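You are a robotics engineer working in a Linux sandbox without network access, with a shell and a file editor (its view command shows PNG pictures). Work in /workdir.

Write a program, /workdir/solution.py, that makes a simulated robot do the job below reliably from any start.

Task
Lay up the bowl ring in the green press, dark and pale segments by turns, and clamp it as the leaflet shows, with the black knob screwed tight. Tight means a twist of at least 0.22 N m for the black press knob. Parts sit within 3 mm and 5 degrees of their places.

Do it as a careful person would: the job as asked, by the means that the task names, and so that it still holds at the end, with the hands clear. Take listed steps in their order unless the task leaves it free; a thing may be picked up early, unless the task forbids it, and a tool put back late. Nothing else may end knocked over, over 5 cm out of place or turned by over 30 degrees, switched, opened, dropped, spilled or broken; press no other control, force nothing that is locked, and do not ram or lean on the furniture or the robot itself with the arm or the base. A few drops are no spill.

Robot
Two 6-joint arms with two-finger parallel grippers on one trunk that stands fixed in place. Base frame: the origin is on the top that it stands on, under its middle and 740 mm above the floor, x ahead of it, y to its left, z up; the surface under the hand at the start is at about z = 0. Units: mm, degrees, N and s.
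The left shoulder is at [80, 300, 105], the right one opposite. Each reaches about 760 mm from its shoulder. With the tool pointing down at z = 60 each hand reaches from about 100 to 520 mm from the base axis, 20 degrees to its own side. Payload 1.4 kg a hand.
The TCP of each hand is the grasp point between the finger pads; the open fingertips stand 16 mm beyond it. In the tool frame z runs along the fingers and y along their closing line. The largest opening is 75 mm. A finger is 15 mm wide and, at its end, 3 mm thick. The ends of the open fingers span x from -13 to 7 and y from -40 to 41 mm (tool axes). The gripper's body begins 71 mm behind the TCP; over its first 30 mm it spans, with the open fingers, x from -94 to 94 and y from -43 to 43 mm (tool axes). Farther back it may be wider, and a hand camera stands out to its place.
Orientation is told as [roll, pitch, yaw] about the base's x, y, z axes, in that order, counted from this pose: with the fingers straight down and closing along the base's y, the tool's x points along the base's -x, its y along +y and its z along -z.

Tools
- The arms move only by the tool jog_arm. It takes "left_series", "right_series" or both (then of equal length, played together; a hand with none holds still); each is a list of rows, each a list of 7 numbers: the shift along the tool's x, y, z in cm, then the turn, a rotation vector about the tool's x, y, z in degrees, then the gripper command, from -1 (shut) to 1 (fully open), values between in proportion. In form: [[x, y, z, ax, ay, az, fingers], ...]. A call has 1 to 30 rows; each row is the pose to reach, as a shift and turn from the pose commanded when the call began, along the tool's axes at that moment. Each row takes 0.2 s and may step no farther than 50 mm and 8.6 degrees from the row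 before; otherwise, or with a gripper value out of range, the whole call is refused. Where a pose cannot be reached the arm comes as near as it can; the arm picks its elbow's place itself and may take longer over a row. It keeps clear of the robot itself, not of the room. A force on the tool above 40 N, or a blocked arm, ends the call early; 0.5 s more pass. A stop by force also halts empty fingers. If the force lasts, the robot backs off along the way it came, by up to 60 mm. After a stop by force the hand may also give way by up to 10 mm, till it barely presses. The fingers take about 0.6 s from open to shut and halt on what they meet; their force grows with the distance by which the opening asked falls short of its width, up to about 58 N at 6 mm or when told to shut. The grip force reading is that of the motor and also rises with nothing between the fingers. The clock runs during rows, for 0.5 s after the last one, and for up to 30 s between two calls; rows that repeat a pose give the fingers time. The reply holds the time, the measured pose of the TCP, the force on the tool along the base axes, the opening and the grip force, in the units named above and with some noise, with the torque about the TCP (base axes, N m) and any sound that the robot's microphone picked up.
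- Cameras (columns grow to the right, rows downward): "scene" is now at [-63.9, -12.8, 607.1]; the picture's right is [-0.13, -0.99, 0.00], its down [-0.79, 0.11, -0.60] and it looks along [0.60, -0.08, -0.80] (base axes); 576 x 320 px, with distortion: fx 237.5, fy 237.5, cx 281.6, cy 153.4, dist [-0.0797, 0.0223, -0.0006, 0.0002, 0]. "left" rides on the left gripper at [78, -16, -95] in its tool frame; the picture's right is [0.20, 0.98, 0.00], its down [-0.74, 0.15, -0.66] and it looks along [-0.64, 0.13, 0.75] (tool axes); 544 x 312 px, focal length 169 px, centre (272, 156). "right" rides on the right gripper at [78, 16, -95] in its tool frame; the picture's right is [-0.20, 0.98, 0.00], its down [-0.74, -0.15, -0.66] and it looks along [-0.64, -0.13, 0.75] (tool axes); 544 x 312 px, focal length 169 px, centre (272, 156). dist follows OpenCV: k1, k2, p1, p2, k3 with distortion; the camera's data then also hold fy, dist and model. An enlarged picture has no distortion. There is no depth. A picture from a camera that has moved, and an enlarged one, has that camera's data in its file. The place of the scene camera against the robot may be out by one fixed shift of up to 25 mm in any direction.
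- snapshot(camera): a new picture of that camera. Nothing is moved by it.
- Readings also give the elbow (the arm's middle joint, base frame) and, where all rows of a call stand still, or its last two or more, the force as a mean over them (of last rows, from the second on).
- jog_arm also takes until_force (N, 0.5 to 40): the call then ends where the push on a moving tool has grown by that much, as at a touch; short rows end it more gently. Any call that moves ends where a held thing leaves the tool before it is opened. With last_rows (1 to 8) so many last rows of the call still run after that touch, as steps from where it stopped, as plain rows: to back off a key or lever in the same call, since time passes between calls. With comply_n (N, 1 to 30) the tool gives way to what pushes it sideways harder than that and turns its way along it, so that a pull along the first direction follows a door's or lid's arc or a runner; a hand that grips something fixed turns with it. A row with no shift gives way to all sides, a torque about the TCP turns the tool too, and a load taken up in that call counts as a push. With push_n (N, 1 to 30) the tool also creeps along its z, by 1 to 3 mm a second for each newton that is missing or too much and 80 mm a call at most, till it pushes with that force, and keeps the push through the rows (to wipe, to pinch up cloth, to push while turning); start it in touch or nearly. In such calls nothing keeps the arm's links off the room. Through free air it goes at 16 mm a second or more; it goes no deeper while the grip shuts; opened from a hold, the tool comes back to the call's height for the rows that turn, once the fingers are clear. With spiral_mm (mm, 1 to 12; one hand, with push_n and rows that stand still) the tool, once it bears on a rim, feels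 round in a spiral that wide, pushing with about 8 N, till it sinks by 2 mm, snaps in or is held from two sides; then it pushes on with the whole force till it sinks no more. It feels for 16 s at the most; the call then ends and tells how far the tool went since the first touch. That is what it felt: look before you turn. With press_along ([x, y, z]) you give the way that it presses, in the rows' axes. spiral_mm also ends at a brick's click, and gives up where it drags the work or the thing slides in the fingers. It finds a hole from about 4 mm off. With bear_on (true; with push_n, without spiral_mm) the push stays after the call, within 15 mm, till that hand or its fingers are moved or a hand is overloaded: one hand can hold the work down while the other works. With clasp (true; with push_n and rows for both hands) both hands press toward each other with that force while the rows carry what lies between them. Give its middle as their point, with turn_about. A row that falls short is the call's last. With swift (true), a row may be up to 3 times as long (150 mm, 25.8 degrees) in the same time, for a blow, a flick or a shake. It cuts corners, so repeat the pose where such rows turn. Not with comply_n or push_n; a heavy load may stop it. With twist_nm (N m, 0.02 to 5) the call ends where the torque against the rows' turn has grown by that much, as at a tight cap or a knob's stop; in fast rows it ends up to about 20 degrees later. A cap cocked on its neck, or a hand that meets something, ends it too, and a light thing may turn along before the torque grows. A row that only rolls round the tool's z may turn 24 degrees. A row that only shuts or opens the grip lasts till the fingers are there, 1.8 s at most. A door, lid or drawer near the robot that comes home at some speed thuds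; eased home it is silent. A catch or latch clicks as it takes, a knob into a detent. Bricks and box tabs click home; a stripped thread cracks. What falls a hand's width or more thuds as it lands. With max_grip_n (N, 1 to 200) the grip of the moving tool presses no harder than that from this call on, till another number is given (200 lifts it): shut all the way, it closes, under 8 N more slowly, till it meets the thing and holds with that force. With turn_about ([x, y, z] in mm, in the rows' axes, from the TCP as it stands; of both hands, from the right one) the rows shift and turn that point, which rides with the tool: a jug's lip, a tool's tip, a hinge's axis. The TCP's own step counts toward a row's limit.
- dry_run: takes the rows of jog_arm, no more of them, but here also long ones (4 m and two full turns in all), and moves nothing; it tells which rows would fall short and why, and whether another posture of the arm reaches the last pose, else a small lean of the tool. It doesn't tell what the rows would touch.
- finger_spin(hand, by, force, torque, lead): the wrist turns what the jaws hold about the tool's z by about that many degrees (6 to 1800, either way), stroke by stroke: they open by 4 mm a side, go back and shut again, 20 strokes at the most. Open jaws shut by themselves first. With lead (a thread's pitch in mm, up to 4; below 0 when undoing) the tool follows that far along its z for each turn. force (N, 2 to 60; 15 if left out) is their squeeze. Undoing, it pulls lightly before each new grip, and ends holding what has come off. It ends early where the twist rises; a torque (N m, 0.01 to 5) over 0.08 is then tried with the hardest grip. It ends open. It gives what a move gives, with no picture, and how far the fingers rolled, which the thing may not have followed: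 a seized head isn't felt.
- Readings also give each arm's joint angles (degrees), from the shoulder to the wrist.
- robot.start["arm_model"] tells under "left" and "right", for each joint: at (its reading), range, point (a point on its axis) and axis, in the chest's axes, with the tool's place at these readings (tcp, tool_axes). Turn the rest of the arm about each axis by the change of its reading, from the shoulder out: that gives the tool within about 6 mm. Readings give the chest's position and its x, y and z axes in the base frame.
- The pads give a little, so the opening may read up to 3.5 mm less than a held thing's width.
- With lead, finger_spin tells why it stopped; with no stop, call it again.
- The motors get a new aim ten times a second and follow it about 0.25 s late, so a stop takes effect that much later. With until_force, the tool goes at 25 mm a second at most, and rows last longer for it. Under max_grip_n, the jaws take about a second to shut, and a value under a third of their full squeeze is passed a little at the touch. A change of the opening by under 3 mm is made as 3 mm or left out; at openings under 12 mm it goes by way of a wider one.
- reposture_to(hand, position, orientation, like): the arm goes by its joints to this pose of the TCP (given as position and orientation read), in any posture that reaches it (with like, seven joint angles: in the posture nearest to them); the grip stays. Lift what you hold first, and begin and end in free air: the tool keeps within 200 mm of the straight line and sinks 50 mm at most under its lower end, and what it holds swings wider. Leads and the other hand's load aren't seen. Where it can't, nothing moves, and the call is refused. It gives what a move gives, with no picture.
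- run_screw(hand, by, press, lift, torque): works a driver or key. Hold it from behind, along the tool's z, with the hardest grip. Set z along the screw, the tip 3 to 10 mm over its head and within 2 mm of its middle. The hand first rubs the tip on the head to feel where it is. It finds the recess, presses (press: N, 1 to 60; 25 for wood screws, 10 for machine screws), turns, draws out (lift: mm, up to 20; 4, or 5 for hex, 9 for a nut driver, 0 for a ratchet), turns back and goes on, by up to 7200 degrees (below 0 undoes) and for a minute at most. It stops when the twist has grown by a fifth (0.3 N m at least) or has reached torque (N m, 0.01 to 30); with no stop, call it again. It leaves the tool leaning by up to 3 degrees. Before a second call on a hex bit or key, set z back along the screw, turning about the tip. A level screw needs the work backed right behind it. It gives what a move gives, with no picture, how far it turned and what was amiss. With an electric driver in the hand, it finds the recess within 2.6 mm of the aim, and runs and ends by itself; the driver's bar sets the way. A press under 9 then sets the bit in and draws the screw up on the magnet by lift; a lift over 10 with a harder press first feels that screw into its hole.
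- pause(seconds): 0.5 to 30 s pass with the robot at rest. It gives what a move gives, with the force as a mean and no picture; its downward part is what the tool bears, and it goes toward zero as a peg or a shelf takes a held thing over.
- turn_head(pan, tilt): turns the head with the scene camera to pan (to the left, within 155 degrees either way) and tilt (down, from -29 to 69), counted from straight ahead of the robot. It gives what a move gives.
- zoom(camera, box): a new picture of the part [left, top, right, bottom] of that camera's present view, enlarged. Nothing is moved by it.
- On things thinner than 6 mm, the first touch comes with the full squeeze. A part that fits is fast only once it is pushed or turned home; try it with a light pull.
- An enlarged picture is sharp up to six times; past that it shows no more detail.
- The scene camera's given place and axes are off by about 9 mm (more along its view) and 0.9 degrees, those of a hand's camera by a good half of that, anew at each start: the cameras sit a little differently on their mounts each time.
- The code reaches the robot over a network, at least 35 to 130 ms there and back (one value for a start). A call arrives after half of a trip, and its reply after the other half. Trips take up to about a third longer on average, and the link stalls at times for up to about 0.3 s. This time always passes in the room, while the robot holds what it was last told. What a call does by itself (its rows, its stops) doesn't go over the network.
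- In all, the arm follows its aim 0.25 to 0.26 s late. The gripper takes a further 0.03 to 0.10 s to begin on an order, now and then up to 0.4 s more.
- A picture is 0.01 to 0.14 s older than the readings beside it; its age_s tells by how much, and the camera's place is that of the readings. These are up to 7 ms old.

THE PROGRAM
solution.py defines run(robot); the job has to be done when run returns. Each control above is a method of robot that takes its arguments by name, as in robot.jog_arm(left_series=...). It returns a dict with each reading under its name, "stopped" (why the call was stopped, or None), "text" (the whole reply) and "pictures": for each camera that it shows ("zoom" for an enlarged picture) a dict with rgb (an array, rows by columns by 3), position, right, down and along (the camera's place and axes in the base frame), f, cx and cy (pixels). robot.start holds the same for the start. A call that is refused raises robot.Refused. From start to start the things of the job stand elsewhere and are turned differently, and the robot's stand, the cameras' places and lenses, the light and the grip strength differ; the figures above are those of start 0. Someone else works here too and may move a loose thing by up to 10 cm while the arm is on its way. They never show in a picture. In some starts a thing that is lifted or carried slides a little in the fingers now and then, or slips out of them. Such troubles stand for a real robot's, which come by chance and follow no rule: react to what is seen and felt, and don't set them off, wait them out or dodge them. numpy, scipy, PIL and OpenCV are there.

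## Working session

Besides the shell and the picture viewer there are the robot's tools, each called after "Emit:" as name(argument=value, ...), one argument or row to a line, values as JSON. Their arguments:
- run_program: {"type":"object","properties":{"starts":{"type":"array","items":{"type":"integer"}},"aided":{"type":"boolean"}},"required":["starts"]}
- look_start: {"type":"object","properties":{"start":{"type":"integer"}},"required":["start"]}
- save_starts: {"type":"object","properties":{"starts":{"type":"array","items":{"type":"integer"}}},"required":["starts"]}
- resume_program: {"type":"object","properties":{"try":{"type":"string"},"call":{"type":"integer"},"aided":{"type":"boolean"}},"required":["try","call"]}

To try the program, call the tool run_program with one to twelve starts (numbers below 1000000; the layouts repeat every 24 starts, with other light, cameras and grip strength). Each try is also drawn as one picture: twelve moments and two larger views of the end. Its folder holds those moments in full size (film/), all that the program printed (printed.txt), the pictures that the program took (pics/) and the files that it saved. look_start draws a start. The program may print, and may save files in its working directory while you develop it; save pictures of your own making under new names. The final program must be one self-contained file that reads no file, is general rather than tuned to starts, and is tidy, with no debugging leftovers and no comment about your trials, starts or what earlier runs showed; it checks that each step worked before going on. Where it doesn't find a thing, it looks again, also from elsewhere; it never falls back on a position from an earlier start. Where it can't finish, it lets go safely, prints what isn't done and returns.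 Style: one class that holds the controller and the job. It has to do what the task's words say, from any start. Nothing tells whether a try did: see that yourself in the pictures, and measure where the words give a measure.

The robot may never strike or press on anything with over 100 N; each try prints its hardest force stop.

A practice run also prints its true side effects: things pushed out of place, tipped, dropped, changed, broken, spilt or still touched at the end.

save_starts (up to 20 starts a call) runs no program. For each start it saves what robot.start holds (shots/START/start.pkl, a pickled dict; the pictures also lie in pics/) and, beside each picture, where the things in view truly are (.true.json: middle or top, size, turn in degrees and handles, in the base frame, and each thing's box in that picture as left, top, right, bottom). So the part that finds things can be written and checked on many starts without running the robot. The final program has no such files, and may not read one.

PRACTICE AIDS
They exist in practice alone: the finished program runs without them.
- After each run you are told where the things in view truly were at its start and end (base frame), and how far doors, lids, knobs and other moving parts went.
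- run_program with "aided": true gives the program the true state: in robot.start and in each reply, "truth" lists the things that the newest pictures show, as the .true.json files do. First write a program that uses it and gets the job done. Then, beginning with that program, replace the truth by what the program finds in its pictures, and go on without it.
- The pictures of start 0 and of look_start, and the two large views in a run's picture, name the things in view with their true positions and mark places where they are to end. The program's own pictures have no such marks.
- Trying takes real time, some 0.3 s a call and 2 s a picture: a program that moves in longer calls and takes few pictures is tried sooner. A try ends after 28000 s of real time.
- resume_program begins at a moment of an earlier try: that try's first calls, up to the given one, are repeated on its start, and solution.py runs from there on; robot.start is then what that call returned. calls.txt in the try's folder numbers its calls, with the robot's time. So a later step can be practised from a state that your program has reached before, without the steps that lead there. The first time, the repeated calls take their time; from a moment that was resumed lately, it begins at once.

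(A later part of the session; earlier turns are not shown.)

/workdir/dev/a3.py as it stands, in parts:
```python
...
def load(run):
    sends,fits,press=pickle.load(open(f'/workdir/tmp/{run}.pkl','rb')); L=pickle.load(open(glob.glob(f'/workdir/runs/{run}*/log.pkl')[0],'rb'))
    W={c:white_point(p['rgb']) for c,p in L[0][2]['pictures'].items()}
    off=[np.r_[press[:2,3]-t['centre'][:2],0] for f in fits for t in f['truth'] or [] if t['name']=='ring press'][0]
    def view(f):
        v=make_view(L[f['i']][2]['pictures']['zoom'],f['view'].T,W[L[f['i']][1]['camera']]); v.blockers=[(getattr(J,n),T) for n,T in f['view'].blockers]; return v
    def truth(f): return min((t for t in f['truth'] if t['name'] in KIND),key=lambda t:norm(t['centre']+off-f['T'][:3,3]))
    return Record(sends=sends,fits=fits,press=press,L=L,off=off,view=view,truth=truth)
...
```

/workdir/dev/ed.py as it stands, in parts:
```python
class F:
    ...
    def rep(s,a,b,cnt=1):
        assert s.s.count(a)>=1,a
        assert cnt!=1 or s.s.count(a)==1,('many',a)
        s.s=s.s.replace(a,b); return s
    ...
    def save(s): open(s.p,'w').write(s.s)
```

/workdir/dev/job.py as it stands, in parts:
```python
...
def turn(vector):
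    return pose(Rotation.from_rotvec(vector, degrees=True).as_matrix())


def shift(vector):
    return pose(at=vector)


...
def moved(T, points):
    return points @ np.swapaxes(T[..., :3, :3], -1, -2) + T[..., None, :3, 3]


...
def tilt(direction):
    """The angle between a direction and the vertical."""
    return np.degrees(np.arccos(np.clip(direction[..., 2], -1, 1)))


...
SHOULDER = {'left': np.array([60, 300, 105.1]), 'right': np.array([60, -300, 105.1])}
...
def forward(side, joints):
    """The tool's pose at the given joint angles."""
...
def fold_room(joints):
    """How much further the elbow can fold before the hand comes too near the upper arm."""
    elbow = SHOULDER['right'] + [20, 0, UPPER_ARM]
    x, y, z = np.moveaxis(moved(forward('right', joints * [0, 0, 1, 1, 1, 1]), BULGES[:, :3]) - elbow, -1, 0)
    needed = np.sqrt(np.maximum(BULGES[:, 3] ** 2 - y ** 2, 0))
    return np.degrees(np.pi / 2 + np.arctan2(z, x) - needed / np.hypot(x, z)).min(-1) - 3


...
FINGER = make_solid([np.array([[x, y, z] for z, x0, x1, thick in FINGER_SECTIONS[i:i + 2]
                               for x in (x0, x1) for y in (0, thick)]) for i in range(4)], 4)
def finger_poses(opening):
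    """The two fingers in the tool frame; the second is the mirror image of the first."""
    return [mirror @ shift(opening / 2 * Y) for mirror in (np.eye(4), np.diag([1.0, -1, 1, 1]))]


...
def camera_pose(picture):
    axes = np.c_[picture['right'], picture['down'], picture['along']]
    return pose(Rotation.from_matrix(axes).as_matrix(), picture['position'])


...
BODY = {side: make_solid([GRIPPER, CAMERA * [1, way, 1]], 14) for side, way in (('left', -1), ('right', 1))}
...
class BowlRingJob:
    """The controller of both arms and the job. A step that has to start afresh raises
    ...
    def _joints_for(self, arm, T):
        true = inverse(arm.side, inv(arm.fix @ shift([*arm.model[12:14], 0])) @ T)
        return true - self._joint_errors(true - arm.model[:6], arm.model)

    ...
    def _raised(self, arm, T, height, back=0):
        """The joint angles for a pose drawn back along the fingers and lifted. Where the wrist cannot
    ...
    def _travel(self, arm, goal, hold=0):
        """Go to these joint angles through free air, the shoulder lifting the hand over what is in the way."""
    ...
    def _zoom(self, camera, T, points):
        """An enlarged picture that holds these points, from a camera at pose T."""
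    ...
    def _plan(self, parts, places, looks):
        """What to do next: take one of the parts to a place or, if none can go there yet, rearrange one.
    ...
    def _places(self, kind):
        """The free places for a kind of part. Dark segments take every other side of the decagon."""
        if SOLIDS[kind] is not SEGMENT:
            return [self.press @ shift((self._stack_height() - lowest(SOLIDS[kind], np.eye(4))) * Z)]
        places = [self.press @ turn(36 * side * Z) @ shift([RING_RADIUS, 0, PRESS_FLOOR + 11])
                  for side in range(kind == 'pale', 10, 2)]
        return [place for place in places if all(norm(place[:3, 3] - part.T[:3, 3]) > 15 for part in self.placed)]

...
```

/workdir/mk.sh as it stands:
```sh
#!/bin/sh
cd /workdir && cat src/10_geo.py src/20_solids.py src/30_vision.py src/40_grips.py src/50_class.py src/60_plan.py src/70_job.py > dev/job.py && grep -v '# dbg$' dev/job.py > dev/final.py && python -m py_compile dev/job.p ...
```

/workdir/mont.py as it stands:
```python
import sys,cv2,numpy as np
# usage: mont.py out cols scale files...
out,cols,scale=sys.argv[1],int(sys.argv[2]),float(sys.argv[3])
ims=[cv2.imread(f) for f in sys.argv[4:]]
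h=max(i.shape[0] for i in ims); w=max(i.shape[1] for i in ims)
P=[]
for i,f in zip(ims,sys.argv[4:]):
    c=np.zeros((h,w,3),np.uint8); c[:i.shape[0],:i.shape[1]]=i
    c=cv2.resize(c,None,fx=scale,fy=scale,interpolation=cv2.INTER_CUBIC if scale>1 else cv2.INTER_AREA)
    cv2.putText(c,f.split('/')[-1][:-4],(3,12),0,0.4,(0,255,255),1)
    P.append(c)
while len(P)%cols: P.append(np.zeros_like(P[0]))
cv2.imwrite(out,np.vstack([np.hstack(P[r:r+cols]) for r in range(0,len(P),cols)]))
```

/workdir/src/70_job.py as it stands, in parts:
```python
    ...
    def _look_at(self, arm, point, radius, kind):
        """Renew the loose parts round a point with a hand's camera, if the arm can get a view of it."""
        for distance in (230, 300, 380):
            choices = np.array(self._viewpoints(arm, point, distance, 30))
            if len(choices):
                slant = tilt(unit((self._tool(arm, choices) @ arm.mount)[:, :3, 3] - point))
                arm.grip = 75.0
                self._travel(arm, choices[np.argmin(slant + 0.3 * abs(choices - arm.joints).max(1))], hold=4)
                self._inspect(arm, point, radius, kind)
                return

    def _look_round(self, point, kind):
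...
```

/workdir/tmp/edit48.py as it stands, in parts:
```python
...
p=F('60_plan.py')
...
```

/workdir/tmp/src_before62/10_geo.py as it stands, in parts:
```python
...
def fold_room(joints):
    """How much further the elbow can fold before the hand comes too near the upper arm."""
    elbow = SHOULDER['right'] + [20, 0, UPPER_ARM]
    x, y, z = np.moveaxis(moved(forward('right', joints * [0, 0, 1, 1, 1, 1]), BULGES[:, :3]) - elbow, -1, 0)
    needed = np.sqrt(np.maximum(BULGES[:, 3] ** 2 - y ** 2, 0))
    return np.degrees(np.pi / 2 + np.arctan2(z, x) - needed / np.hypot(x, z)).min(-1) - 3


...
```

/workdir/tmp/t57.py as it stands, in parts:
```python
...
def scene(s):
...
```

```bash
cd /workdir && cat > tmp/t77.py <<'E'
import sys,pickle,re; sys.path.insert(0,'/workdir/dev')
from job import *
np.set_printoptions(precision=0,suppress=True,linewidth=200)
Q,ok,side=pickle.load(open('/workdir/tmp/probe2.pkl','rb')); fr=fold_room(Q)
T=forward('right',Q*[0,1,1,1,1,1]); S=SHOULDER['right']
pts=np.concatenate([moved(T,BODY['right'].points)]+[moved(T@f,FINGER.points) for f in finger_poses(75)],1)-S*[1,1,0]
low=np.where(pts[...,2]<200,norm(pts[...,:2],axis=2),999).min(1); good=(pts[...,2].min(1)>0)&(low>55)&(Q[:,1]<15)
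for lo in np.arange(-6,8,1): k=good&(fr>=lo)&(fr<lo+1); print(lo,f'{(~ok[k]).sum()}/{k.sum()}',end=' | ')
print()
for i in np.flatnonzero(good&~ok&(fr>0)&(fr<15)): print(side[i][0],Q[i,1:],fr[i].round(1),low[i].round())
E
python tmp/t77.py
cat > tmp/t78.py <<'E'
import sys; sys.path.insert(0,'/workdir/tmp')
from t57 import *
j=scene(5); part=[p for p in j.loose if norm(p.T[:2,3]-[267,332])<5][0]
for tl in (20,-20):
    part.T=shift([267,332,19])@turn(-tl*Y)@turn((-59+90)*Z)
    plan=j._plan([part],j._places('dark')[:1],0); arm=plan.arm
    q=j._joints_for(arm,plan.tool); h=j._raised(arm,plan.tool,30,back=25); print(plan.cost,q,fold_room(q).round(1),h,fold_room(h).round(1))
E
python tmp/t78.py
```

```text
-6 14/27 | -5 23/52 | -4 26/62 | -3 19/72 | -2 9/68 | -1 2/85 | 0 3/92 | 1 0/71 | 2 0/67 | 3 0/77 | 4 0/75 | 5 0/63 | 6 0/64 | 7 0/40 | 
l [-25. 135.  82.  78. -92.] 0.9 64.0
l [-20. 132.  83.  76.  29.] 0.8 59.0
l [-15. 135.  82.  99.  86.] 0.3 58.0
2.0945448807017515 [  7.2 -19.8 141.4  46.4  99.6  66.8] 6.2 [  8.5 -23.7 131.1  60.7  99.8  68.1] 10.4
2.0283649392801677 [  3.6  10.9 116.3  69.4  95.1  62.3] 21.4 [  4.    8.9 105.9  81.9  94.9  62.7] 26.8
```

```bash
cd /workdir && cat > tmp/edit66.py <<'E'
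import sys; sys.path.insert(0,'/workdir/dev')
from ed import F
F('10_geo.py').rep('''needed / np.hypot(x, z)).min(-1) - 3
''','''needed / np.hypot(x, z)).min(-1) - 5.5
''').save()
F('70_job.py').rep('''            arm.grip = 75.0
            self._travel(arm, hover, hold=3)
''','''            arm.grip = 75.0
            self.tried.append((plan.tool, 30))  # it stays on that list only if the hand does not get there
            self._travel(arm, hover, hold=3)
            self.tried.pop()
''').save()
E
python tmp/edit66.py; ./mk.sh; timeout 250 python tmp/t72.py; timeout 250 python tmp/t75.py; timeout 200 python tmp/t57.py | cut -c1-70 | awk '{printf "%s;", $0}' | sed 's/ long//g; s/cost //g; s/pick //g'
```

```text
  1887 dev/job.py
  1864 dev/final.py
  3751 total
right 20.60687241042433 19 52.5 [-12.9   0.9 136.   69.   84.9 -36.9] 26.336914718084266
60 19 [0.26, 0.11, 0.26, 0.26, 0.21]
70 59 [0.64, 0.47, 0.61, 0.32, 0.21]
80 70 [0.94, 0.57, 0.87, 0.29, 0.23]
90 74 [1.0, 0.8, 1.0, 0.3, 0.24]
100 92 [1.0, 0.79, 0.99, 0.21, 0.2]
181
[[ 80.6  64.8   2.7 -29.   64.8   2.7 -29.   47.4  -6.2 -41.9]
 [ 81.5  68.2   4.5 -15.4  68.2   4.5 -15.4  67.7  -1.5 -31.3]
 [ 82.5  73.    5.1 -12.8  73.    5.1 -12.8  69.6  -0.8 -30.5]
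 [ 87.7  75.5   5.3 -11.9  75.5   5.3 -10.9  80.2   1.5 -27.6]
 [100.7  87.1   6.2 -11.4  87.1   6.2  -4.9  91.6   4.  -16.1]
 [121.4 107.8   7.8 -10.7 107.8   7.8   0.4 112.9   6.9  -3. ]]
2 dark [251. 306.] up | l w22 17.3 7 put 63 top 1;5 dark [326. 506.] up | l w48 11.0 21 put 42 top 1;5 pale [ 258. -127.] dn | l w22 20.0 7 put 63 top 1;6 pale [251. 402.] dn | l w22 17.6 4 put 63 top 1;6 pale [253.  -8.] up | r w48 13.3 35 put 31 top 1;8 dark [255. 448.] up | l w48 13.5 18 put 46 top 1;8 pale [248. -83.] dn | l w22 16.1 4 put 63 top 1;9 pale [ 260. -594.] up | r w48 11.6 18 put 46 top 1;10 dark [245. 299.] dn | l w22 17.7 14 put 64 top 1;11 dark [197. -53.] up | r w48 13.8 32 put 32 top 1;11 pale [ 206. -290.] up | r w22 24.6 17 put 64 top 1;12 dark [151.  49.] up | l w22 17.7 0 put 63 top 1;12 pale [ 155. -484.] dn | r w22 18.9 0 put 63 top 1;13 dark [255. -80.] dn | r w22 18.9 11 put 63 top 1;13 dark [ 251. -489.] up | r w48 13.4 14 put 49 top 1;15 dark [335. 513.] dn | l w22 16.3 14 put 64 top 1;15 pale [254. 389.] up | l w22 16.0 11 put 63 top 1;16 dark [238. 320.] up | l w22 16.4 14 put 64 top 1;17 pale [370. 508.] dn | l w22 17.9 11 put 63 top 1;18 pale [250. -21.] dn | l w22 15.6 4 put 63 top 1;19 dark [ 248. -458.] dn | r w22 17.6 18 put 64 top 1;20 pale [196.  49.] up | l w48 14.7 32 put 32 top 1;
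```

```bash
cd /workdir && grep -v -E "^  (load|press|review|views)|^    " runs/041_start3012/out.txt | cut -c1-150 | head -48; grep -n -B3 -A3 "missed" runs/025_start12/out.txt 2>/dev/null | head
```

```text
dark right [304.  -5.  26.] direct 0.1 1 47.2
  take dark 22 [-1.1  0.2 -0.6 -0.5 -0.1  0.1]
dark right [372. 103.  29.] direct 1.3 18 72.8
  take dark 22 [ 0.7 -0.7 -0.2 -0.5 -0.5 -0.2]
dark right [ 169. -118.   19.] direct 3.1 14 102.0
  take dark 22 [ 0.7 -1.1 -0.5 -0.2  0.7 -0.3]
dark left [158.  43.  17.] transfer 16.5 4 154.2
  take dark 22.0 [-0.5 -0.1  0.4 -0.1  0.2 -0.1]
  down [ 0.6 -2.2  3.4 -0.4 -1.3 -0.1] 62
dark right [353.   9.  26.] direct 0.2 0 186.8
  take dark 22 [-0.6  0.9 -0.7 -0.3 -0.2  0.3]
dark right [ 225. -458.   25.] direct 2.2 8 229.7
  take dark 22 [ 0.2  0.8 -0.2  0.2  0.3  0. ]
pale right [301. -80.  26.] direct 0.1 1 265.6
  take pale 22 [ 0.6  0.7  0.5 -0.2  0.3 -0.1]
pale right [296.  96.  27.] direct 0.5 7 290.9
  take pale 22 [-0.8 -0.5  1.6 -0.5  0.3 -0.2]
pale right [ 242. -367.   26.] direct 0.7 11 317.7
  take pale 22 [-0.2 -0.6 -0.4 -0.3  0.   0. ]
pale right [169. -22.  13.] direct 8.8 11 347.9
  take pale 22 [-1.1  1.7 -3.   0.7  0.2  0.1]
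pale right [ 154. -495.   12.] transfer 18.5 1 389.1
  take pale 22.0 [-0.2 -0.9  0.5 -0.9  0.   0. ]
  down [-4.5 -5.4 -4.5 -1.9  0.7 -0. ] 61
pale right [242.  42.  27.] transfer 14.1 11 421.8
  take pale 48.4 [-0.3  0.7 -0.2 -0.7 -0.1  0.4]
  down [-3.7 -3.7 -2.7 -1.1  0.5 -0.1] 53
pale right [273.  -1.  27.] direct 1.3 7 446.0
  take pale 22 [-0.4 -0.1  0.1  0.1  0.1  0.3]
plate right [ 410. -437.   33.] direct 0.1 0 483.7
  take plate 34.0 [-1.5  0.2  0.4 -0.   0.2 -0.3]
collar right [ 476. -262.   19.] direct 0.4 0 513.4
  take collar 26 [-0.6  1.1 -0.7 -1.2 -0.5 -0. ]
knob right [ 273. -575.   28.] direct 0.1 0 546.1
  take knob 39.9 [ 1.3  0.2 -0.3  0.1 -0.2 -0. ]
The ring is laid up and clamped.
```

```bash
cd /workdir; python - <<'E'
import json,glob,sys,pickle
sys.path.insert(0,'/workdir/dev')
from job import *
np.set_printoptions(precision=0,suppress=True,linewidth=200)
st=pickle.load(open('/workdir/shots/12/start.pkl','rb'))
class R: start=st
j=BowlRingJob(R)
for run in ('047_start4836','045_start4812'):
    print(run)
    for f in sorted(glob.glob(f'runs/{run}/pics/*_zoom.json')):
        n=int(f.split('/')[-1].split('_')[0]); d=json.load(open(f)); T=camera_pose(d); tool=T@inv(j.arms[1].mount)
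        if n>280 and n<520 and norm(tool[:2,3]-[320,-220])>110 and T[2,3]<550: print(n,tool[:3,3],round(tilt(-tool[:3,2])),end='; ')
    print()
E
```

```text
047_start4836
286 [170. -24. 128.] 31; 289 [153. -13.  91.] 14; 314 [ 149. -500.   87.] 5; 324 [274.  -6.  80.] 61; 325 [274.  -6.  80.] 61; 334 [252.   7.  97.] 4; 337 [261.   3. 100.] 5; 417 [ 414. -428.  100.] 5; 448 [ 473. -247.   91.] 6; 482 [ 266. -584.   91.] 4; 
045_start4812
297 [285. -54.  87.] 6; 318 [ 247. -356.   85.] 0; 338 [269. 121.  97.] 11; 358 [167. -15.  77.] 21; 361 [153. -11.  83.] 29; 364 [165. -16.  75.] 28; 377 [170. -23. 125.] 31; 379 [155.  -2.  89.] 22; 406 [ 148. -515.   85.] 6; 413 [ 291. -536.  101.] 67; 415 [213.  23.  94.] 65; 416 [213.  23.  94.] 65; 426 [214.  39.  91.] 4; 451 [ 412. -432.   94.] 4; 453 [ 412. -433.   93.] 4; 484 [ 475. -254.   83.] 6; 486 [ 472. -254.   82.] 4; 
```

```bash
cd /workdir && P=runs/047_start4836/pics; python mont.py tmp/m.png 3 0.5 $P/286_zoom.png $P/289_zoom.png $P/314_zoom.png $P/325_zoom.png $P/334_zoom.png $P/337_zoom.png; python -c "
import cv2; print(cv2.imread('/workdir/tmp/m.png').shape)"
```

```text
(312, 816, 3)
```

View /workdir/tmp/m.png

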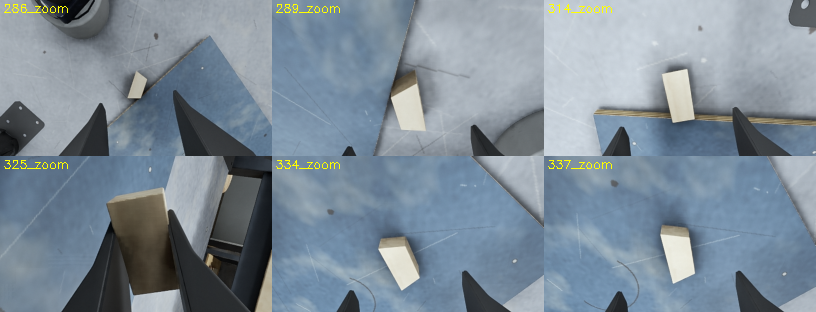

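```bash
cd /workdir && awk 'length>120' dev/final.py | wc -l; grep -c dbg dev/final.py; cp dev/final.py dev/final_048.py; cp dev/final.py solution.py
```

```text
0
0
```

Emit:
run_program(
  starts=[4805,4829,4860,4859,4868,4800,4803,4804,4810,4816,4821,4823],
)

```text
start 4805: the program ran to its end; ended at 869 s after 574 calls; force stops 0; side effects: none; picture: runs/048_start4805/film.png
truly, at the start (base frame, mm): walnut segment middle [326.0, 506.0, 11.0], turned 171.0 degrees; maple segment middle [260.0, 414.0, 11.0], turned 87.0 degrees; walnut segment middle [267.0, 332.0, 19.0], turned -59.0 degrees; maple segment middle [454.0, 474.0, 25.0], turned -44.0 degrees; walnut segment middle [386.0, 422.0, 25.0], turned -11.0 degrees; maple segment middle [396.0, 280.0, 25.0], turned -90.0 degrees; walnut segment middle [523.0, 463.0, 25.0], turned 116.0 degrees; maple segment middle [256.0, -23.0, 11.0], turned 9.0 degrees; walnut segment middle [325.0, -95.0, 25.0], turned 82.0 degrees; maple segment middle [258.0, -127.0, 11.0], turned 88.0 degrees; clear press plate middle [510.0, -70.0, 33.0], turned -90.0 degrees; brass collar middle [596.0, 41.0, 19.0], turned -16.0 degrees; black press knob middle [453.0, -212.0, 25.0], turned -122.0 degrees; wheel tray middle [230.0, 920.0, 163.0], turned 89.0 degrees; truck chassis middle [460.0, 900.0, 149.0], turned 92.0 degrees; truck chassis middle [460.0, 900.0, 167.0], turned 91.0 degrees
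truly, at the end (base frame, mm): walnut segment middle [440.0, 70.0, 39.0], turned -162.0 degrees; maple segment middle [356.0, 131.0, 39.0], turned 90.0 degrees; walnut segment middle [484.0, 131.0, 39.0], turned -90.0 degrees; maple segment middle [471.0, 168.0, 39.0], turned -54.0 degrees; walnut segment middle [439.0, 191.0, 39.0], turned -18.0 degrees; maple segment middle [472.0, 94.0, 39.0], turned -126.0 degrees; walnut segment middle [368.0, 168.0, 39.0], turned 54.0 degrees; maple segment middle [400.0, 191.0, 39.0], turned 18.0 degrees; walnut segment middle [368.0, 93.0, 39.0], turned 125.0 degrees; maple segment middle [400.0, 70.0, 39.0], turned 162.0 degrees; clear press plate middle [421.0, 131.0, 62.0], turned -75.0 degrees; brass collar middle [420.0, 131.0, 79.0], turned -21.0 degrees; black press knob middle [420.0, 130.0, 95.0], turned -127.0 degrees; wheel tray middle [230.0, 920.0, 163.0], turned 89.0 degrees
Starting this step afresh: the dark segment cannot go to its place in this grip.
The ring is laid up and clamped.

start 4829: the program ran to its end; ended at 878 s after 625 calls; force stops 0; side effects: none; picture: runs/048_start4829/film.png
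truly, at the start (base frame, mm): walnut segment middle [326.0, 506.0, 11.0], turned 171.0 degrees; maple segment middle [260.0, 414.0, 11.0], turned 87.0 degrees; walnut segment middle [267.0, 332.0, 19.0], turned -59.0 degrees; maple segment middle [454.0, 474.0, 25.0], turned -44.0 degrees; walnut segment middle [386.0, 422.0, 25.0], turned -11.0 degrees; maple segment middle [396.0, 280.0, 25.0], turned -90.0 degrees; walnut segment middle [523.0, 463.0, 25.0], turned 116.0 degrees; maple segment middle [256.0, -23.0, 11.0], turned 9.0 degrees; walnut segment middle [325.0, -95.0, 25.0], turned 82.0 degrees; maple segment middle [258.0, -127.0, 11.0], turned 88.0 degrees; clear press plate middle [510.0, -70.0, 33.0], turned -90.0 degrees; brass collar middle [596.0, 41.0, 19.0], turned -16.0 degrees; black press knob middle [453.0, -212.0, 25.0], turned -122.0 degrees; wheel tray middle [230.0, 920.0, 163.0], turned 89.0 degrees; truck chassis middle [460.0, 900.0, 149.0], turned 92.0 degrees; truck chassis middle [460.0, 900.0, 167.0], turned 91.0 degrees
truly, at the end (base frame, mm): walnut segment middle [440.0, 69.0, 39.0], turned -162.0 degrees; maple segment middle [356.0, 131.0, 39.0], turned 89.0 degrees; walnut segment middle [484.0, 130.0, 39.0], turned -90.0 degrees; maple segment middle [473.0, 167.0, 39.0], turned -55.0 degrees; walnut segment middle [441.0, 191.0, 39.0], turned -19.0 degrees; maple segment middle [472.0, 92.0, 39.0], turned -126.0 degrees; walnut segment middle [368.0, 168.0, 39.0], turned 54.0 degrees; maple segment middle [400.0, 191.0, 39.0], turned 18.0 degrees; walnut segment middle [368.0, 93.0, 39.0], turned 125.0 degrees; maple segment middle [400.0, 70.0, 39.0], turned 162.0 degrees; clear press plate middle [421.0,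 130.0, 62.0], turned -75.0 degrees; brass collar middle [420.0, 130.0, 79.0], turned -18.0 degrees; black press knob middle [420.0, 130.0, 95.0], turned -96.0 degrees; wheel tray middle [230.0, 920.0, 163.0], turned 89.0 degrees
Starting this step afresh: the dark segment cannot go to its place in this grip.
The ring is laid up and clamped.

start 4860: the program ran to its end; ended at 798 s after 523 calls; force stops 0; side effects: none; picture: runs/048_start4860/film.png
truly, at the start (base frame, mm): walnut segment middle [151.0, 49.0, 11.0], turned -21.0 degrees; maple segment middle [162.0, -16.0, 11.0], turned 119.0 degrees; walnut segment middle [164.0, -108.0, 19.0], turned -151.0 degrees; maple segment middle [286.0, 105.0, 25.0], turned -138.0 degrees; walnut segment middle [296.0, 5.0, 25.0], turned -96.0 degrees; maple segment middle [296.0, -70.0, 25.0], turned -90.0 degrees; walnut segment middle [361.0, 113.0, 25.0], turned -77.0 degrees; maple segment middle [243.0, -354.0, 25.0], turned 7.0 degrees; walnut segment middle [225.0, -445.0, 25.0], turned 82.0 degrees; maple segment middle [155.0, -484.0, 11.0], turned 14.0 degrees; clear press plate middle [410.0, -420.0, 33.0], turned -90.0 degrees; brass collar middle [471.0, -245.0, 19.0], turned 72.0 degrees; black press knob middle [276.0, -561.0, 25.0], turned 103.0 degrees; bowl ring board middle [350.0, -220.0, 11.0], turned -90.0 degrees; ring press middle [320.0, -220.0, 57.0], turned -90.0 degrees; truck chassis middle [360.0, 550.0, 149.0], turned 92.0 degrees
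truly, at the end (base frame, mm): walnut segment middle [269.0, -182.0, 39.0], turned 54.0 degrees; maple segment middle [373.0, -184.0, 39.0], turned -55.0 degrees; walnut segment middle [340.0, -159.0, 39.0], turned -19.0 degrees; maple segment middle [300.0, -281.0, 39.0], turned 162.0 degrees; walnut segment middle [339.0, -281.0, 39.0], turned -163.0 degrees; maple segment middle [371.0, -259.0, 39.0], turned -127.0 degrees; walnut segment middle [384.0, -222.0, 39.0], turned -91.0 degrees; maple segment middle [300.0, -159.0, 39.0], turned 18.0 degrees; walnut segment middle [268.0, -258.0, 39.0], turned 126.0 degrees; maple segment middle [256.0, -220.0, 39.0], turned -90.0 degrees; clear press plate middle [320.0, -221.0, 62.0], turned -44.0 degrees; brass collar middle [320.0, -221.0, 79.0], turned 91.0 degrees; black press knob middle [320.0, -220.0, 95.0], turned 121.0 degrees; truck chassis middle [360.0, 550.0, 149.0], turned 92.0 degrees; truck chassis middle [445.0, 550.0, 185.0], turned 93.0 degrees; truck chassis middle [445.0, 550.0, 167.0], turned 90.0 degrees
The ring is laid up and clamped.

start 4859: the program ran to its end; ended at 656 s after 452 calls; force stops 0; side effects: none; picture: runs/048_start4859/film.png
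truly, at the start (base frame, mm): walnut segment middle [203.0, 38.0, 11.0], turned -28.0 degrees; maple segment middle [280.0, 5.0, 25.0], turned 90.0 degrees; walnut segment middle [197.0, -53.0, 11.0], turned -36.0 degrees; maple segment middle [368.0, 93.0, 25.0], turned -82.0 degrees; walnut segment middle [379.0, 17.0, 25.0], turned -156.0 degrees; maple segment middle [346.0, -70.0, 25.0], turned -90.0 degrees; walnut segment middle [421.0, 102.0, 25.0], turned 8.0 degrees; maple segment middle [206.0, -290.0, 11.0], turned -159.0 degrees; walnut segment middle [275.0, -445.0, 25.0], turned 82.0 degrees; maple segment middle [260.0, -504.0, 25.0], turned 5.0 degrees; clear press plate middle [460.0, -420.0, 33.0], turned -90.0 degrees; brass collar middle [512.0, -10.0, 19.0], turned -45.0 degrees; black press knob middle [355.0, -530.0, 25.0], turned 180.0 degrees; ring press middle [370.0, -220.0, 57.0], turned -90.0 degrees; bowl ring board middle [400.0, -220.0, 11.0], turned -90.0 degrees; truck chassis middle [410.0, 550.0, 149.0], turned 92.0 degrees
truly, at the end (base frame, mm): walnut segment middle [435.0, -219.0, 39.0], turned -90.0 degrees; maple segment middle [351.0, -159.0, 39.0], turned 18.0 degrees; walnut segment middle [319.0, -182.0, 39.0], turned 54.0 degrees; maple segment middle [422.0, -182.0, 39.0], turned -54.0 degrees; walnut segment middle [391.0, -280.0, 39.0], turned -162.0 degrees; maple segment middle [423.0, -257.0, 39.0], turned -126.0 degrees; walnut segment middle [390.0, -159.0, 39.0], turned -18.0 degrees; maple segment middle [350.0, -281.0, 39.0], turned 162.0 degrees; walnut segment middle [319.0, -257.0, 39.0], turned 126.0 degrees; maple segment middle [306.0, -219.0, 39.0], turned 90.0 degrees; clear press plate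 middle [371.0, -219.0, 62.0], turned -59.0 degrees; brass collar middle [370.0, -220.0, 79.0], turned -62.0 degrees; black press knob middle [370.0, -220.0, 95.0], turned -174.0 degrees; truck chassis middle [410.0, 550.0, 185.0], turned 92.0 degrees; truck chassis middle [410.0, 550.0, 167.0], turned 91.0 degrees; truck chassis middle [410.0, 550.0, 149.0], turned 92.0 degrees
The ring is laid up and clamped.

start 4868: the program ran to its end; ended at 770 s after 503 calls; force stops 0; side effects: none; picture: runs/048_start4868/film.png
truly, at the start (base frame, mm): walnut segment middle [280.0, 80.0, 25.0], turned -90.0 degrees; maple segment middle [196.0, 49.0, 11.0], turned -133.0 degrees; walnut segment middle [234.0, -81.0, 25.0], turned -8.0 degrees; maple segment middle [337.0, 111.0, 25.0], turned 150.0 degrees; walnut segment middle [336.0, 47.0, 25.0], turned -38.0 degrees; maple segment middle [326.0, -97.0, 25.0], turned 8.0 degrees; walnut segment middle [475.0, 82.0, 25.0], turned 67.0 degrees; maple segment middle [217.0, -385.0, 20.0], turned 164.0 degrees; walnut segment middle [275.0, -445.0, 25.0], turned 82.0 degrees; maple segment middle [291.0, -511.0, 25.0], turned -134.0 degrees; clear press plate middle [460.0, -420.0, 33.0], turned -90.0 degrees; brass collar middle [561.0, -109.0, 19.0], turned 3.0 degrees; black press knob middle [390.0, -566.0, 25.0], turned -27.0 degrees; truck chassis middle [410.0, 550.0, 149.0], turned 92.0 degrees; truck chassis middle [410.0, 550.0, 167.0], turned 91.0 degrees; truck chassis middle [410.0, 550.0, 185.0], turned 92.0 degrees
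truly, at the end (base frame, mm): walnut segment middle [391.0, -280.0, 39.0], turned -161.0 degrees; maple segment middle [422.0, -256.0, 39.0], turned -125.0 degrees; walnut segment middle [389.0, -159.0, 39.0], turned -18.0 degrees; maple segment middle [306.0, -220.0, 39.0], turned 90.0 degrees; walnut segment middle [434.0, -219.0, 39.0], turned -89.0 degrees; maple segment middle [349.0, -159.0, 39.0], turned 18.0 degrees; walnut segment middle [318.0, -182.0, 39.0], turned 54.0 degrees; maple segment middle [421.0, -182.0, 39.0], turned -53.0 degrees; walnut segment middle [317.0, -257.0, 39.0], turned 126.0 degrees; maple segment middle [349.0, -281.0, 39.0], turned 161.0 degrees; clear press plate middle [370.0, -220.0, 62.0], turned -61.0 degrees; brass collar middle [369.0, -220.0, 79.0], turned -16.0 degrees; black press knob middle [370.0, -220.0, 95.0], turned -30.0 degrees; truck chassis middle [410.0, 550.0, 185.0], turned 92.0 degrees; truck chassis middle [410.0, 550.0, 167.0], turned 91.0 degrees; truck chassis middle [410.0, 550.0, 149.0], turned 92.0 degrees
Starting this step afresh: the dark segment is not where it was.
The ring is laid up and clamped.

start 4800: the program ran to its end; ended at 691 s after 471 calls; force stops 0; side effects: none; picture: runs/048_start4800/film.png
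truly, at the start (base frame, mm): walnut segment middle [280.0, 80.0, 25.0], turned -90.0 degrees; maple segment middle [280.0, 5.0, 25.0], turned 90.0 degrees; walnut segment middle [257.0, -66.0, 25.0], turned 91.0 degrees; maple segment middle [346.0, 123.0, 25.0], turned -38.0 degrees; walnut segment middle [372.0, 26.0, 25.0], turned -4.0 degrees; maple segment middle [346.0, -70.0, 25.0], turned -90.0 degrees; walnut segment middle [520.0, 87.0, 25.0], turned -1.0 degrees; maple segment middle [275.0, -370.0, 25.0], turned -82.0 degrees; maple segment middle [247.0, -512.0, 25.0], turned -140.0 degrees; clear press plate middle [460.0, -420.0, 33.0], turned -90.0 degrees; brass collar middle [515.0, -111.0, 19.0], turned 126.0 degrees; black press knob middle [400.0, -565.0, 25.0], turned -176.0 degrees; ring press middle [370.0, -220.0, 57.0], turned -90.0 degrees; bowl ring board middle [400.0, -220.0, 11.0], turned -90.0 degrees; truck chassis middle [410.0, 550.0, 149.0], turned 92.0 degrees; truck chassis middle [410.0, 550.0, 167.0], turned 91.0 degrees
truly, at the end (base frame, mm): walnut segment middle [390.0, -281.0, 39.0], turned -162.0 degrees; maple segment middle [305.0, -221.0, 39.0], turned 90.0 degrees; walnut segment middle [317.0, -183.0, 39.0], turned 55.0 degrees; maple segment middle [349.0, -281.0, 39.0], turned 162.0 degrees; walnut segment middle [389.0, -160.0, 39.0], turned -18.0 degrees; maple segment middle [422.0, -258.0, 39.0], turned -126.0 degrees; walnut segment middle [318.0, -258.0, 39.0], turned 126.0 degrees; maple segment middle [421.0, -182.0, 39.0], turned -54.0 degrees; walnut segment middle [433.0, -219.0, 39.0], turned -90.0 degrees; maple segment middle [349.0, -160.0, 39.0], turned 19.0 degrees; clear press plate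 middle [369.0, -220.0, 62.0], turned -63.0 degrees; brass collar middle [369.0, -220.0, 79.0], turned 123.0 degrees; black press knob middle [370.0, -220.0, 95.0], turned 175.0 degrees; truck chassis middle [410.0, 550.0, 185.0], turned 92.0 degrees; truck chassis middle [410.0, 550.0, 167.0], turned 91.0 degrees; truck chassis middle [410.0, 550.0, 149.0], turned 92.0 degrees
The ring is laid up and clamped.

start 4803: the program ran to its end; ended at 731 s after 473 calls; force stops 0; side effects: none; picture: runs/048_start4803/film.png
truly, at the start (base frame, mm): walnut segment middle [291.0, 88.0, 25.0], turned 8.0 degrees; maple segment middle [330.0, 5.0, 25.0], turned 90.0 degrees; walnut segment middle [262.0, -38.0, 19.0], turned 15.0 degrees; maple segment middle [409.0, 97.0, 25.0], turned -30.0 degrees; walnut segment middle [396.0, 5.0, 25.0], turned -96.0 degrees; maple segment middle [396.0, -70.0, 25.0], turned -90.0 degrees; walnut segment middle [523.0, 109.0, 25.0], turned -28.0 degrees; maple segment middle [284.0, -384.0, 25.0], turned 56.0 degrees; walnut segment middle [255.0, -483.0, 11.0], turned 180.0 degrees; maple segment middle [329.0, -544.0, 25.0], turned 13.0 degrees; clear press plate middle [510.0, -420.0, 33.0], turned -90.0 degrees; brass collar middle [581.0, -149.0, 19.0], turned 111.0 degrees; black press knob middle [445.0, -558.0, 25.0], turned 170.0 degrees; truck chassis middle [460.0, 550.0, 149.0], turned 92.0 degrees; truck chassis middle [460.0, 550.0, 167.0], turned 91.0 degrees; truck chassis middle [460.0, 550.0, 185.0], turned 92.0 degrees
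truly, at the end (base frame, mm): walnut segment middle [439.0, -159.0, 39.0], turned -17.0 degrees; maple segment middle [400.0, -159.0, 39.0], turned 19.0 degrees; walnut segment middle [484.0, -219.0, 39.0], turned -89.0 degrees; maple segment middle [400.0, -281.0, 39.0], turned 162.0 degrees; walnut segment middle [441.0, -280.0, 39.0], turned -162.0 degrees; maple segment middle [472.0, -256.0, 39.0], turned -126.0 degrees; walnut segment middle [368.0, -182.0, 39.0], turned 54.0 degrees; maple segment middle [356.0, -220.0, 39.0], turned 90.0 degrees; walnut segment middle [368.0, -257.0, 39.0], turned 126.0 degrees; maple segment middle [472.0, -182.0, 39.0], turned -54.0 degrees; clear press plate middle [420.0, -220.0, 62.0], turned -79.0 degrees; brass collar middle [420.0, -219.0, 79.0], turned 114.0 degrees; black press knob middle [420.0, -220.0, 95.0], turned 148.0 degrees; truck chassis middle [460.0, 550.0, 185.0], turned 92.0 degrees; truck chassis middle [460.0, 550.0, 167.0], turned 91.0 degrees; truck chassis middle [460.0, 550.0, 149.0], turned 92.0 degrees
The ring is laid up and clamped.

start 4804: the program ran to its end; ended at 684 s after 461 calls; force stops 0; side effects: none; picture: runs/048_start4804/film.png
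truly, at the start (base frame, mm): walnut segment middle [280.0, 80.0, 25.0], turned -90.0 degrees; maple segment middle [251.0, 18.0, 25.0], turned -2.0 degrees; walnut segment middle [280.0, -70.0, 25.0], turned -82.0 degrees; maple segment middle [395.0, 103.0, 25.0], turned -14.0 degrees; walnut segment middle [392.0, 5.0, 25.0], turned -149.0 degrees; maple segment middle [328.0, -46.0, 25.0], turned -104.0 degrees; walnut segment middle [509.0, 95.0, 25.0], turned 129.0 degrees; maple segment middle [275.0, -370.0, 25.0], turned -82.0 degrees; walnut segment middle [272.0, -471.0, 25.0], turned -63.0 degrees; maple segment middle [282.0, -542.0, 25.0], turned -129.0 degrees; clear press plate middle [460.0, -420.0, 33.0], turned -90.0 degrees; brass collar middle [551.0, -74.0, 19.0], turned -38.0 degrees; black press knob middle [392.0, -549.0, 25.0], turned -92.0 degrees; ring press middle [370.0, -220.0, 57.0], turned -90.0 degrees; bowl ring board middle [400.0, -220.0, 11.0], turned -90.0 degrees; truck chassis middle [410.0, 550.0, 149.0], turned 92.0 degrees
truly, at the end (base frame, mm): walnut segment middle [319.0, -259.0, 39.0], turned 126.0 degrees; maple segment middle [351.0, -159.0, 39.0], turned 17.0 degrees; walnut segment middle [434.0, -220.0, 39.0], turned -90.0 degrees; maple segment middle [306.0, -219.0, 39.0], turned 90.0 degrees; walnut segment middle [390.0, -281.0, 39.0], turned -162.0 degrees; maple segment middle [422.0, -258.0, 39.0], turned -126.0 degrees; walnut segment middle [319.0, -181.0, 39.0], turned 53.0 degrees; maple segment middle [422.0, -183.0, 39.0], turned -54.0 degrees; walnut segment middle [391.0, -160.0, 39.0], turned -19.0 degrees; maple segment middle [351.0, -281.0, 39.0], turned 162.0 degrees; clear press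 plate middle [369.0, -220.0, 62.0], turned -63.0 degrees; brass collar middle [370.0, -221.0, 79.0], turned -52.0 degrees; black press knob middle [370.0, -220.0, 95.0], turned -102.0 degrees; truck chassis middle [410.0, 550.0, 185.0], turned 92.0 degrees; truck chassis middle [410.0, 550.0, 167.0], turned 91.0 degrees; truck chassis middle [410.0, 550.0, 149.0], turned 92.0 degrees
The ring is laid up and clamped.

start 4810: the program ran to its end; ended at 860 s after 578 calls; force stops 0; side effects: none; picture: runs/048_start4810/film.png
truly, at the start (base frame, mm): walnut segment middle [305.0, 456.0, 25.0], turned 32.0 degrees; maple segment middle [282.0, 367.0, 25.0], turned -61.0 degrees; walnut segment middle [245.0, 299.0, 11.0], turned 75.0 degrees; maple segment middle [396.0, 430.0, 25.0], turned 82.0 degrees; walnut segment middle [396.0, 355.0, 25.0], turned -96.0 degrees; maple segment middle [377.0, 283.0, 25.0], turned 99.0 degrees; walnut segment middle [480.0, 455.0, 25.0], turned -138.0 degrees; maple segment middle [287.0, -30.0, 25.0], turned 68.0 degrees; walnut segment middle [339.0, -94.0, 25.0], turned 110.0 degrees; maple segment middle [319.0, -200.0, 25.0], turned -85.0 degrees; clear press plate middle [510.0, -70.0, 33.0], turned -90.0 degrees; brass collar middle [627.0, 123.0, 13.0], turned 26.0 degrees; black press knob middle [447.0, -241.0, 20.0], turned -175.0 degrees; ring press middle [420.0, 130.0, 57.0], turned -90.0 degrees; bowl ring board middle [450.0, 130.0, 11.0], turned -90.0 degrees; bowl ring leaflet middle [768.0, 129.0, 133.0], turned -94.0 degrees
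truly, at the end (base frame, mm): walnut segment middle [439.0, 192.0, 39.0], turned -18.0 degrees; maple segment middle [471.0, 92.0, 39.0], turned -127.0 degrees; walnut segment middle [368.0, 168.0, 39.0], turned 54.0 degrees; maple segment middle [399.0, 191.0, 39.0], turned 18.0 degrees; walnut segment middle [484.0, 129.0, 39.0], turned -91.0 degrees; maple segment middle [356.0, 131.0, 39.0], turned 90.0 degrees; walnut segment middle [368.0, 93.0, 39.0], turned 126.0 degrees; maple segment middle [399.0, 70.0, 39.0], turned 162.0 degrees; walnut segment middle [439.0, 69.0, 39.0], turned -163.0 degrees; maple segment middle [472.0, 167.0, 39.0], turned -55.0 degrees; clear press plate middle [420.0, 131.0, 62.0], turned -75.0 degrees; brass collar middle [420.0, 131.0, 79.0], turned 16.0 degrees; black press knob middle [420.0, 130.0, 95.0], turned 168.0 degrees; large toy wheel middle [183.0, 827.0, 151.0], turned 89.0 degrees; wheel tray middle [230.0, 920.0, 163.0], turned 89.0 degrees
The ring is laid up and clamped.

start 4816: the program ran to its end; ended at 745 s after 490 calls; force stops 0; side effects: none; picture: runs/048_start4816/film.png
truly, at the start (base frame, mm): walnut segment middle [266.0, 459.0, 19.0], turned -149.0 degrees; maple segment middle [268.0, 404.0, 20.0], turned 49.0 degrees; walnut segment middle [238.0, 320.0, 11.0], turned -103.0 degrees; maple segment middle [396.0, 430.0, 25.0], turned 82.0 degrees; walnut segment middle [396.0, 355.0, 25.0], turned -96.0 degrees; maple segment middle [386.0, 288.0, 25.0], turned 155.0 degrees; walnut segment middle [493.0, 421.0, 25.0], turned -166.0 degrees; maple segment middle [325.0, -20.0, 25.0], turned -82.0 degrees; walnut segment middle [268.0, -72.0, 21.0], turned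 146.0 degrees; maple segment middle [289.0, -230.0, 20.0], turned 52.0 degrees; clear press plate middle [510.0, -70.0, 33.0], turned -90.0 degrees; brass collar middle [608.0, 344.0, 19.0], turned 36.0 degrees; black press knob middle [376.0, -135.0, 25.0], turned 149.0 degrees; large toy wheel middle [183.0, 827.0, 151.0], turned 89.0 degrees; wheel tray middle [230.0, 920.0, 163.0], turned 89.0 degrees; truck chassis middle [460.0, 900.0, 149.0], turned 92.0 degrees
truly, at the end (base frame, mm): walnut segment middle [369.0, 168.0, 39.0], turned 53.0 degrees; maple segment middle [472.0, 92.0, 39.0], turned -126.0 degrees; walnut segment middle [440.0, 191.0, 39.0], turned -18.0 degrees; maple segment middle [400.0, 191.0, 39.0], turned 18.0 degrees; walnut segment middle [440.0, 69.0, 39.0], turned -162.0 degrees; maple segment middle [356.0, 130.0, 39.0], turned 89.0 degrees; walnut segment middle [368.0, 93.0, 39.0], turned 126.0 degrees; maple segment middle [472.0, 167.0, 39.0], turned -54.0 degrees; walnut segment middle [484.0, 129.0, 39.0], turned -90.0 degrees; maple segment middle [400.0, 69.0, 39.0], turned 162.0 degrees; clear press plate middle [421.0, 130.0, 62.0], turned -79.0 degrees; brass collar middle [420.0, 130.0, 79.0], turned 8.0 degrees; black press knob middle [420.0, 130.0, 95.0], turned 108.0 degrees; wheel tray middle [230.0, 920.0, 163.0], turned 89.0 degrees
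The ring is laid up and clamped.

start 4821: the program ran to its end; ended at 832 s after 577 calls; force stops 0; side effects: none; picture: runs/048_start4821/film.png
truly, at the start (base frame, mm): walnut segment middle [280.0, 80.0, 25.0], turned -90.0 degrees; maple segment middle [258.0, 17.0, 25.0], turned 133.0 degrees; walnut segment middle [280.0, -70.0, 25.0], turned -82.0 degrees; maple segment middle [328.0, 90.0, 25.0], turned 54.0 degrees; walnut segment middle [386.0, 20.0, 25.0], turned 24.0 degrees; maple segment middle [323.0, -68.0, 25.0], turned 105.0 degrees; walnut segment middle [486.0, 146.0, 19.0], turned 85.0 degrees; maple segment middle [282.0, -348.0, 25.0], turned -12.0 degrees; maple segment middle [260.0, -522.0, 25.0], turned 16.0 degrees; clear press plate middle [460.0, -420.0, 33.0], turned -90.0 degrees; brass collar middle [556.0, -39.0, 19.0], turned 85.0 degrees; black press knob middle [387.0, -537.0, 25.0], turned 23.0 degrees; ring press middle [370.0, -220.0, 57.0], turned -90.0 degrees; bowl ring board middle [400.0, -220.0, 11.0], turned -90.0 degrees; truck chassis middle [410.0, 550.0, 149.0], turned 92.0 degrees; truck chassis middle [410.0, 550.0, 167.0], turned 91.0 degrees
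truly, at the end (base frame, mm): walnut segment middle [318.0, -183.0, 39.0], turned 54.0 degrees; maple segment middle [350.0, -281.0, 39.0], turned 161.0 degrees; walnut segment middle [434.0, -221.0, 39.0], turned -90.0 degrees; maple segment middle [422.0, -183.0, 39.0], turned -54.0 degrees; walnut segment middle [389.0, -159.0, 39.0], turned -18.0 degrees; maple segment middle [422.0, -258.0, 39.0], turned -127.0 degrees; walnut segment middle [389.0, -281.0, 39.0], turned -163.0 degrees; maple segment middle [350.0, -159.0, 39.0], turned 18.0 degrees; walnut segment middle [318.0, -258.0, 39.0], turned 126.0 degrees; maple segment middle [306.0, -220.0, 39.0], turned 90.0 degrees; clear press plate middle [370.0, -220.0, 62.0], turned -60.0 degrees; brass collar middle [370.0, -221.0, 79.0], turned 68.0 degrees; black press knob middle [370.0, -220.0, 95.0], turned 14.0 degrees; wheel tray middle [180.0, 570.0, 163.0], turned 89.0 degrees; truck chassis middle [410.0, 550.0, 185.0], turned 92.0 degrees; truck chassis middle [410.0, 550.0, 167.0], turned 91.0 degrees
Starting this step afresh: a move stopped in row 19 (right hand): the held thing left the tool; the commanded pose is now the measured one.
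The ring is laid up and clamped.

start 4823: the program ran to its end; ended at 970 s after 701 calls; force stops 0; side effects: none; picture: runs/048_start4823/film.png
truly, at the start (base frame, mm): walnut segment middle [294.0, 472.0, 25.0], turned 1.0 degrees; maple segment middle [287.0, 367.0, 25.0], turned 131.0 degrees; walnut segment middle [264.0, 314.0, 19.0], turned -169.0 degrees; maple segment middle [379.0, 492.0, 21.0], turned 67.0 degrees; walnut segment middle [396.0, 355.0, 25.0], turned -96.0 degrees; maple segment middle [396.0, 280.0, 25.0], turned -90.0 degrees; walnut segment middle [475.0, 405.0, 25.0], turned 11.0 degrees; maple segment middle [293.0, -22.0, 25.0], turned -108.0 degrees; walnut segment middle [325.0, -95.0, 25.0], turned 82.0 degrees; maple segment middle [312.0, -233.0, 19.0], turned 61.0 degrees; clear press plate middle [510.0, -70.0, 33.0], turned -90.0 degrees; brass collar middle [549.0, 88.0, 19.0], turned -87.0 degrees; black press knob middle [379.0, -208.0, 25.0], turned -44.0 degrees; ring press middle [420.0, 130.0, 57.0], turned -90.0 degrees; bowl ring board middle [450.0, 130.0, 11.0], turned -90.0 degrees; bowl ring leaflet middle [772.0, 122.0, 133.0], turned -99.0 degrees
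truly, at the end (base frame, mm): walnut segment middle [485.0, 130.0, 39.0], turned -90.0 degrees; maple segment middle [356.0, 130.0, 39.0], turned 90.0 degrees; walnut segment middle [369.0, 168.0, 39.0], turned 54.0 degrees; maple segment middle [401.0, 191.0, 39.0], turned 18.0 degrees; walnut segment middle [441.0, 69.0, 39.0], turned -162.0 degrees; maple segment middle [473.0, 93.0, 39.0], turned -126.0 degrees; walnut segment middle [441.0, 191.0, 39.0], turned -18.0 degrees; maple segment middle [473.0, 167.0, 39.0], turned -54.0 degrees; walnut segment middle [368.0, 93.0, 39.0], turned 126.0 degrees; maple segment middle [400.0, 69.0, 39.0], turned 162.0 degrees; clear press plate middle [421.0, 130.0, 62.0], turned -79.0 degrees; brass collar middle [421.0, 130.0, 79.0], turned -88.0 degrees; black press knob middle [420.0, 130.0, 95.0], turned -29.0 degrees; wheel tray middle [230.0, 920.0, 163.0], turned 89.0 degrees
The ring is laid up and clamped.
```

```bash
cd /workdir && cmp solution.py dev/final_048.py && echo same && python3 -m py_compile solution.py && wc -l solution.py && grep -nE "open\(|pickle|truth|dbg|imwrite|imread" solution.py | head; ls runs | tail -14
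```

```text
same
1864 solution.py
047_start4836
047_start4844
048_start4800
048_start4803
048_start4804
048_start4805
048_start4810
048_start4816
048_start4821
048_start4823
048_start4829
048_start4859
048_start4860
048_start4868
```

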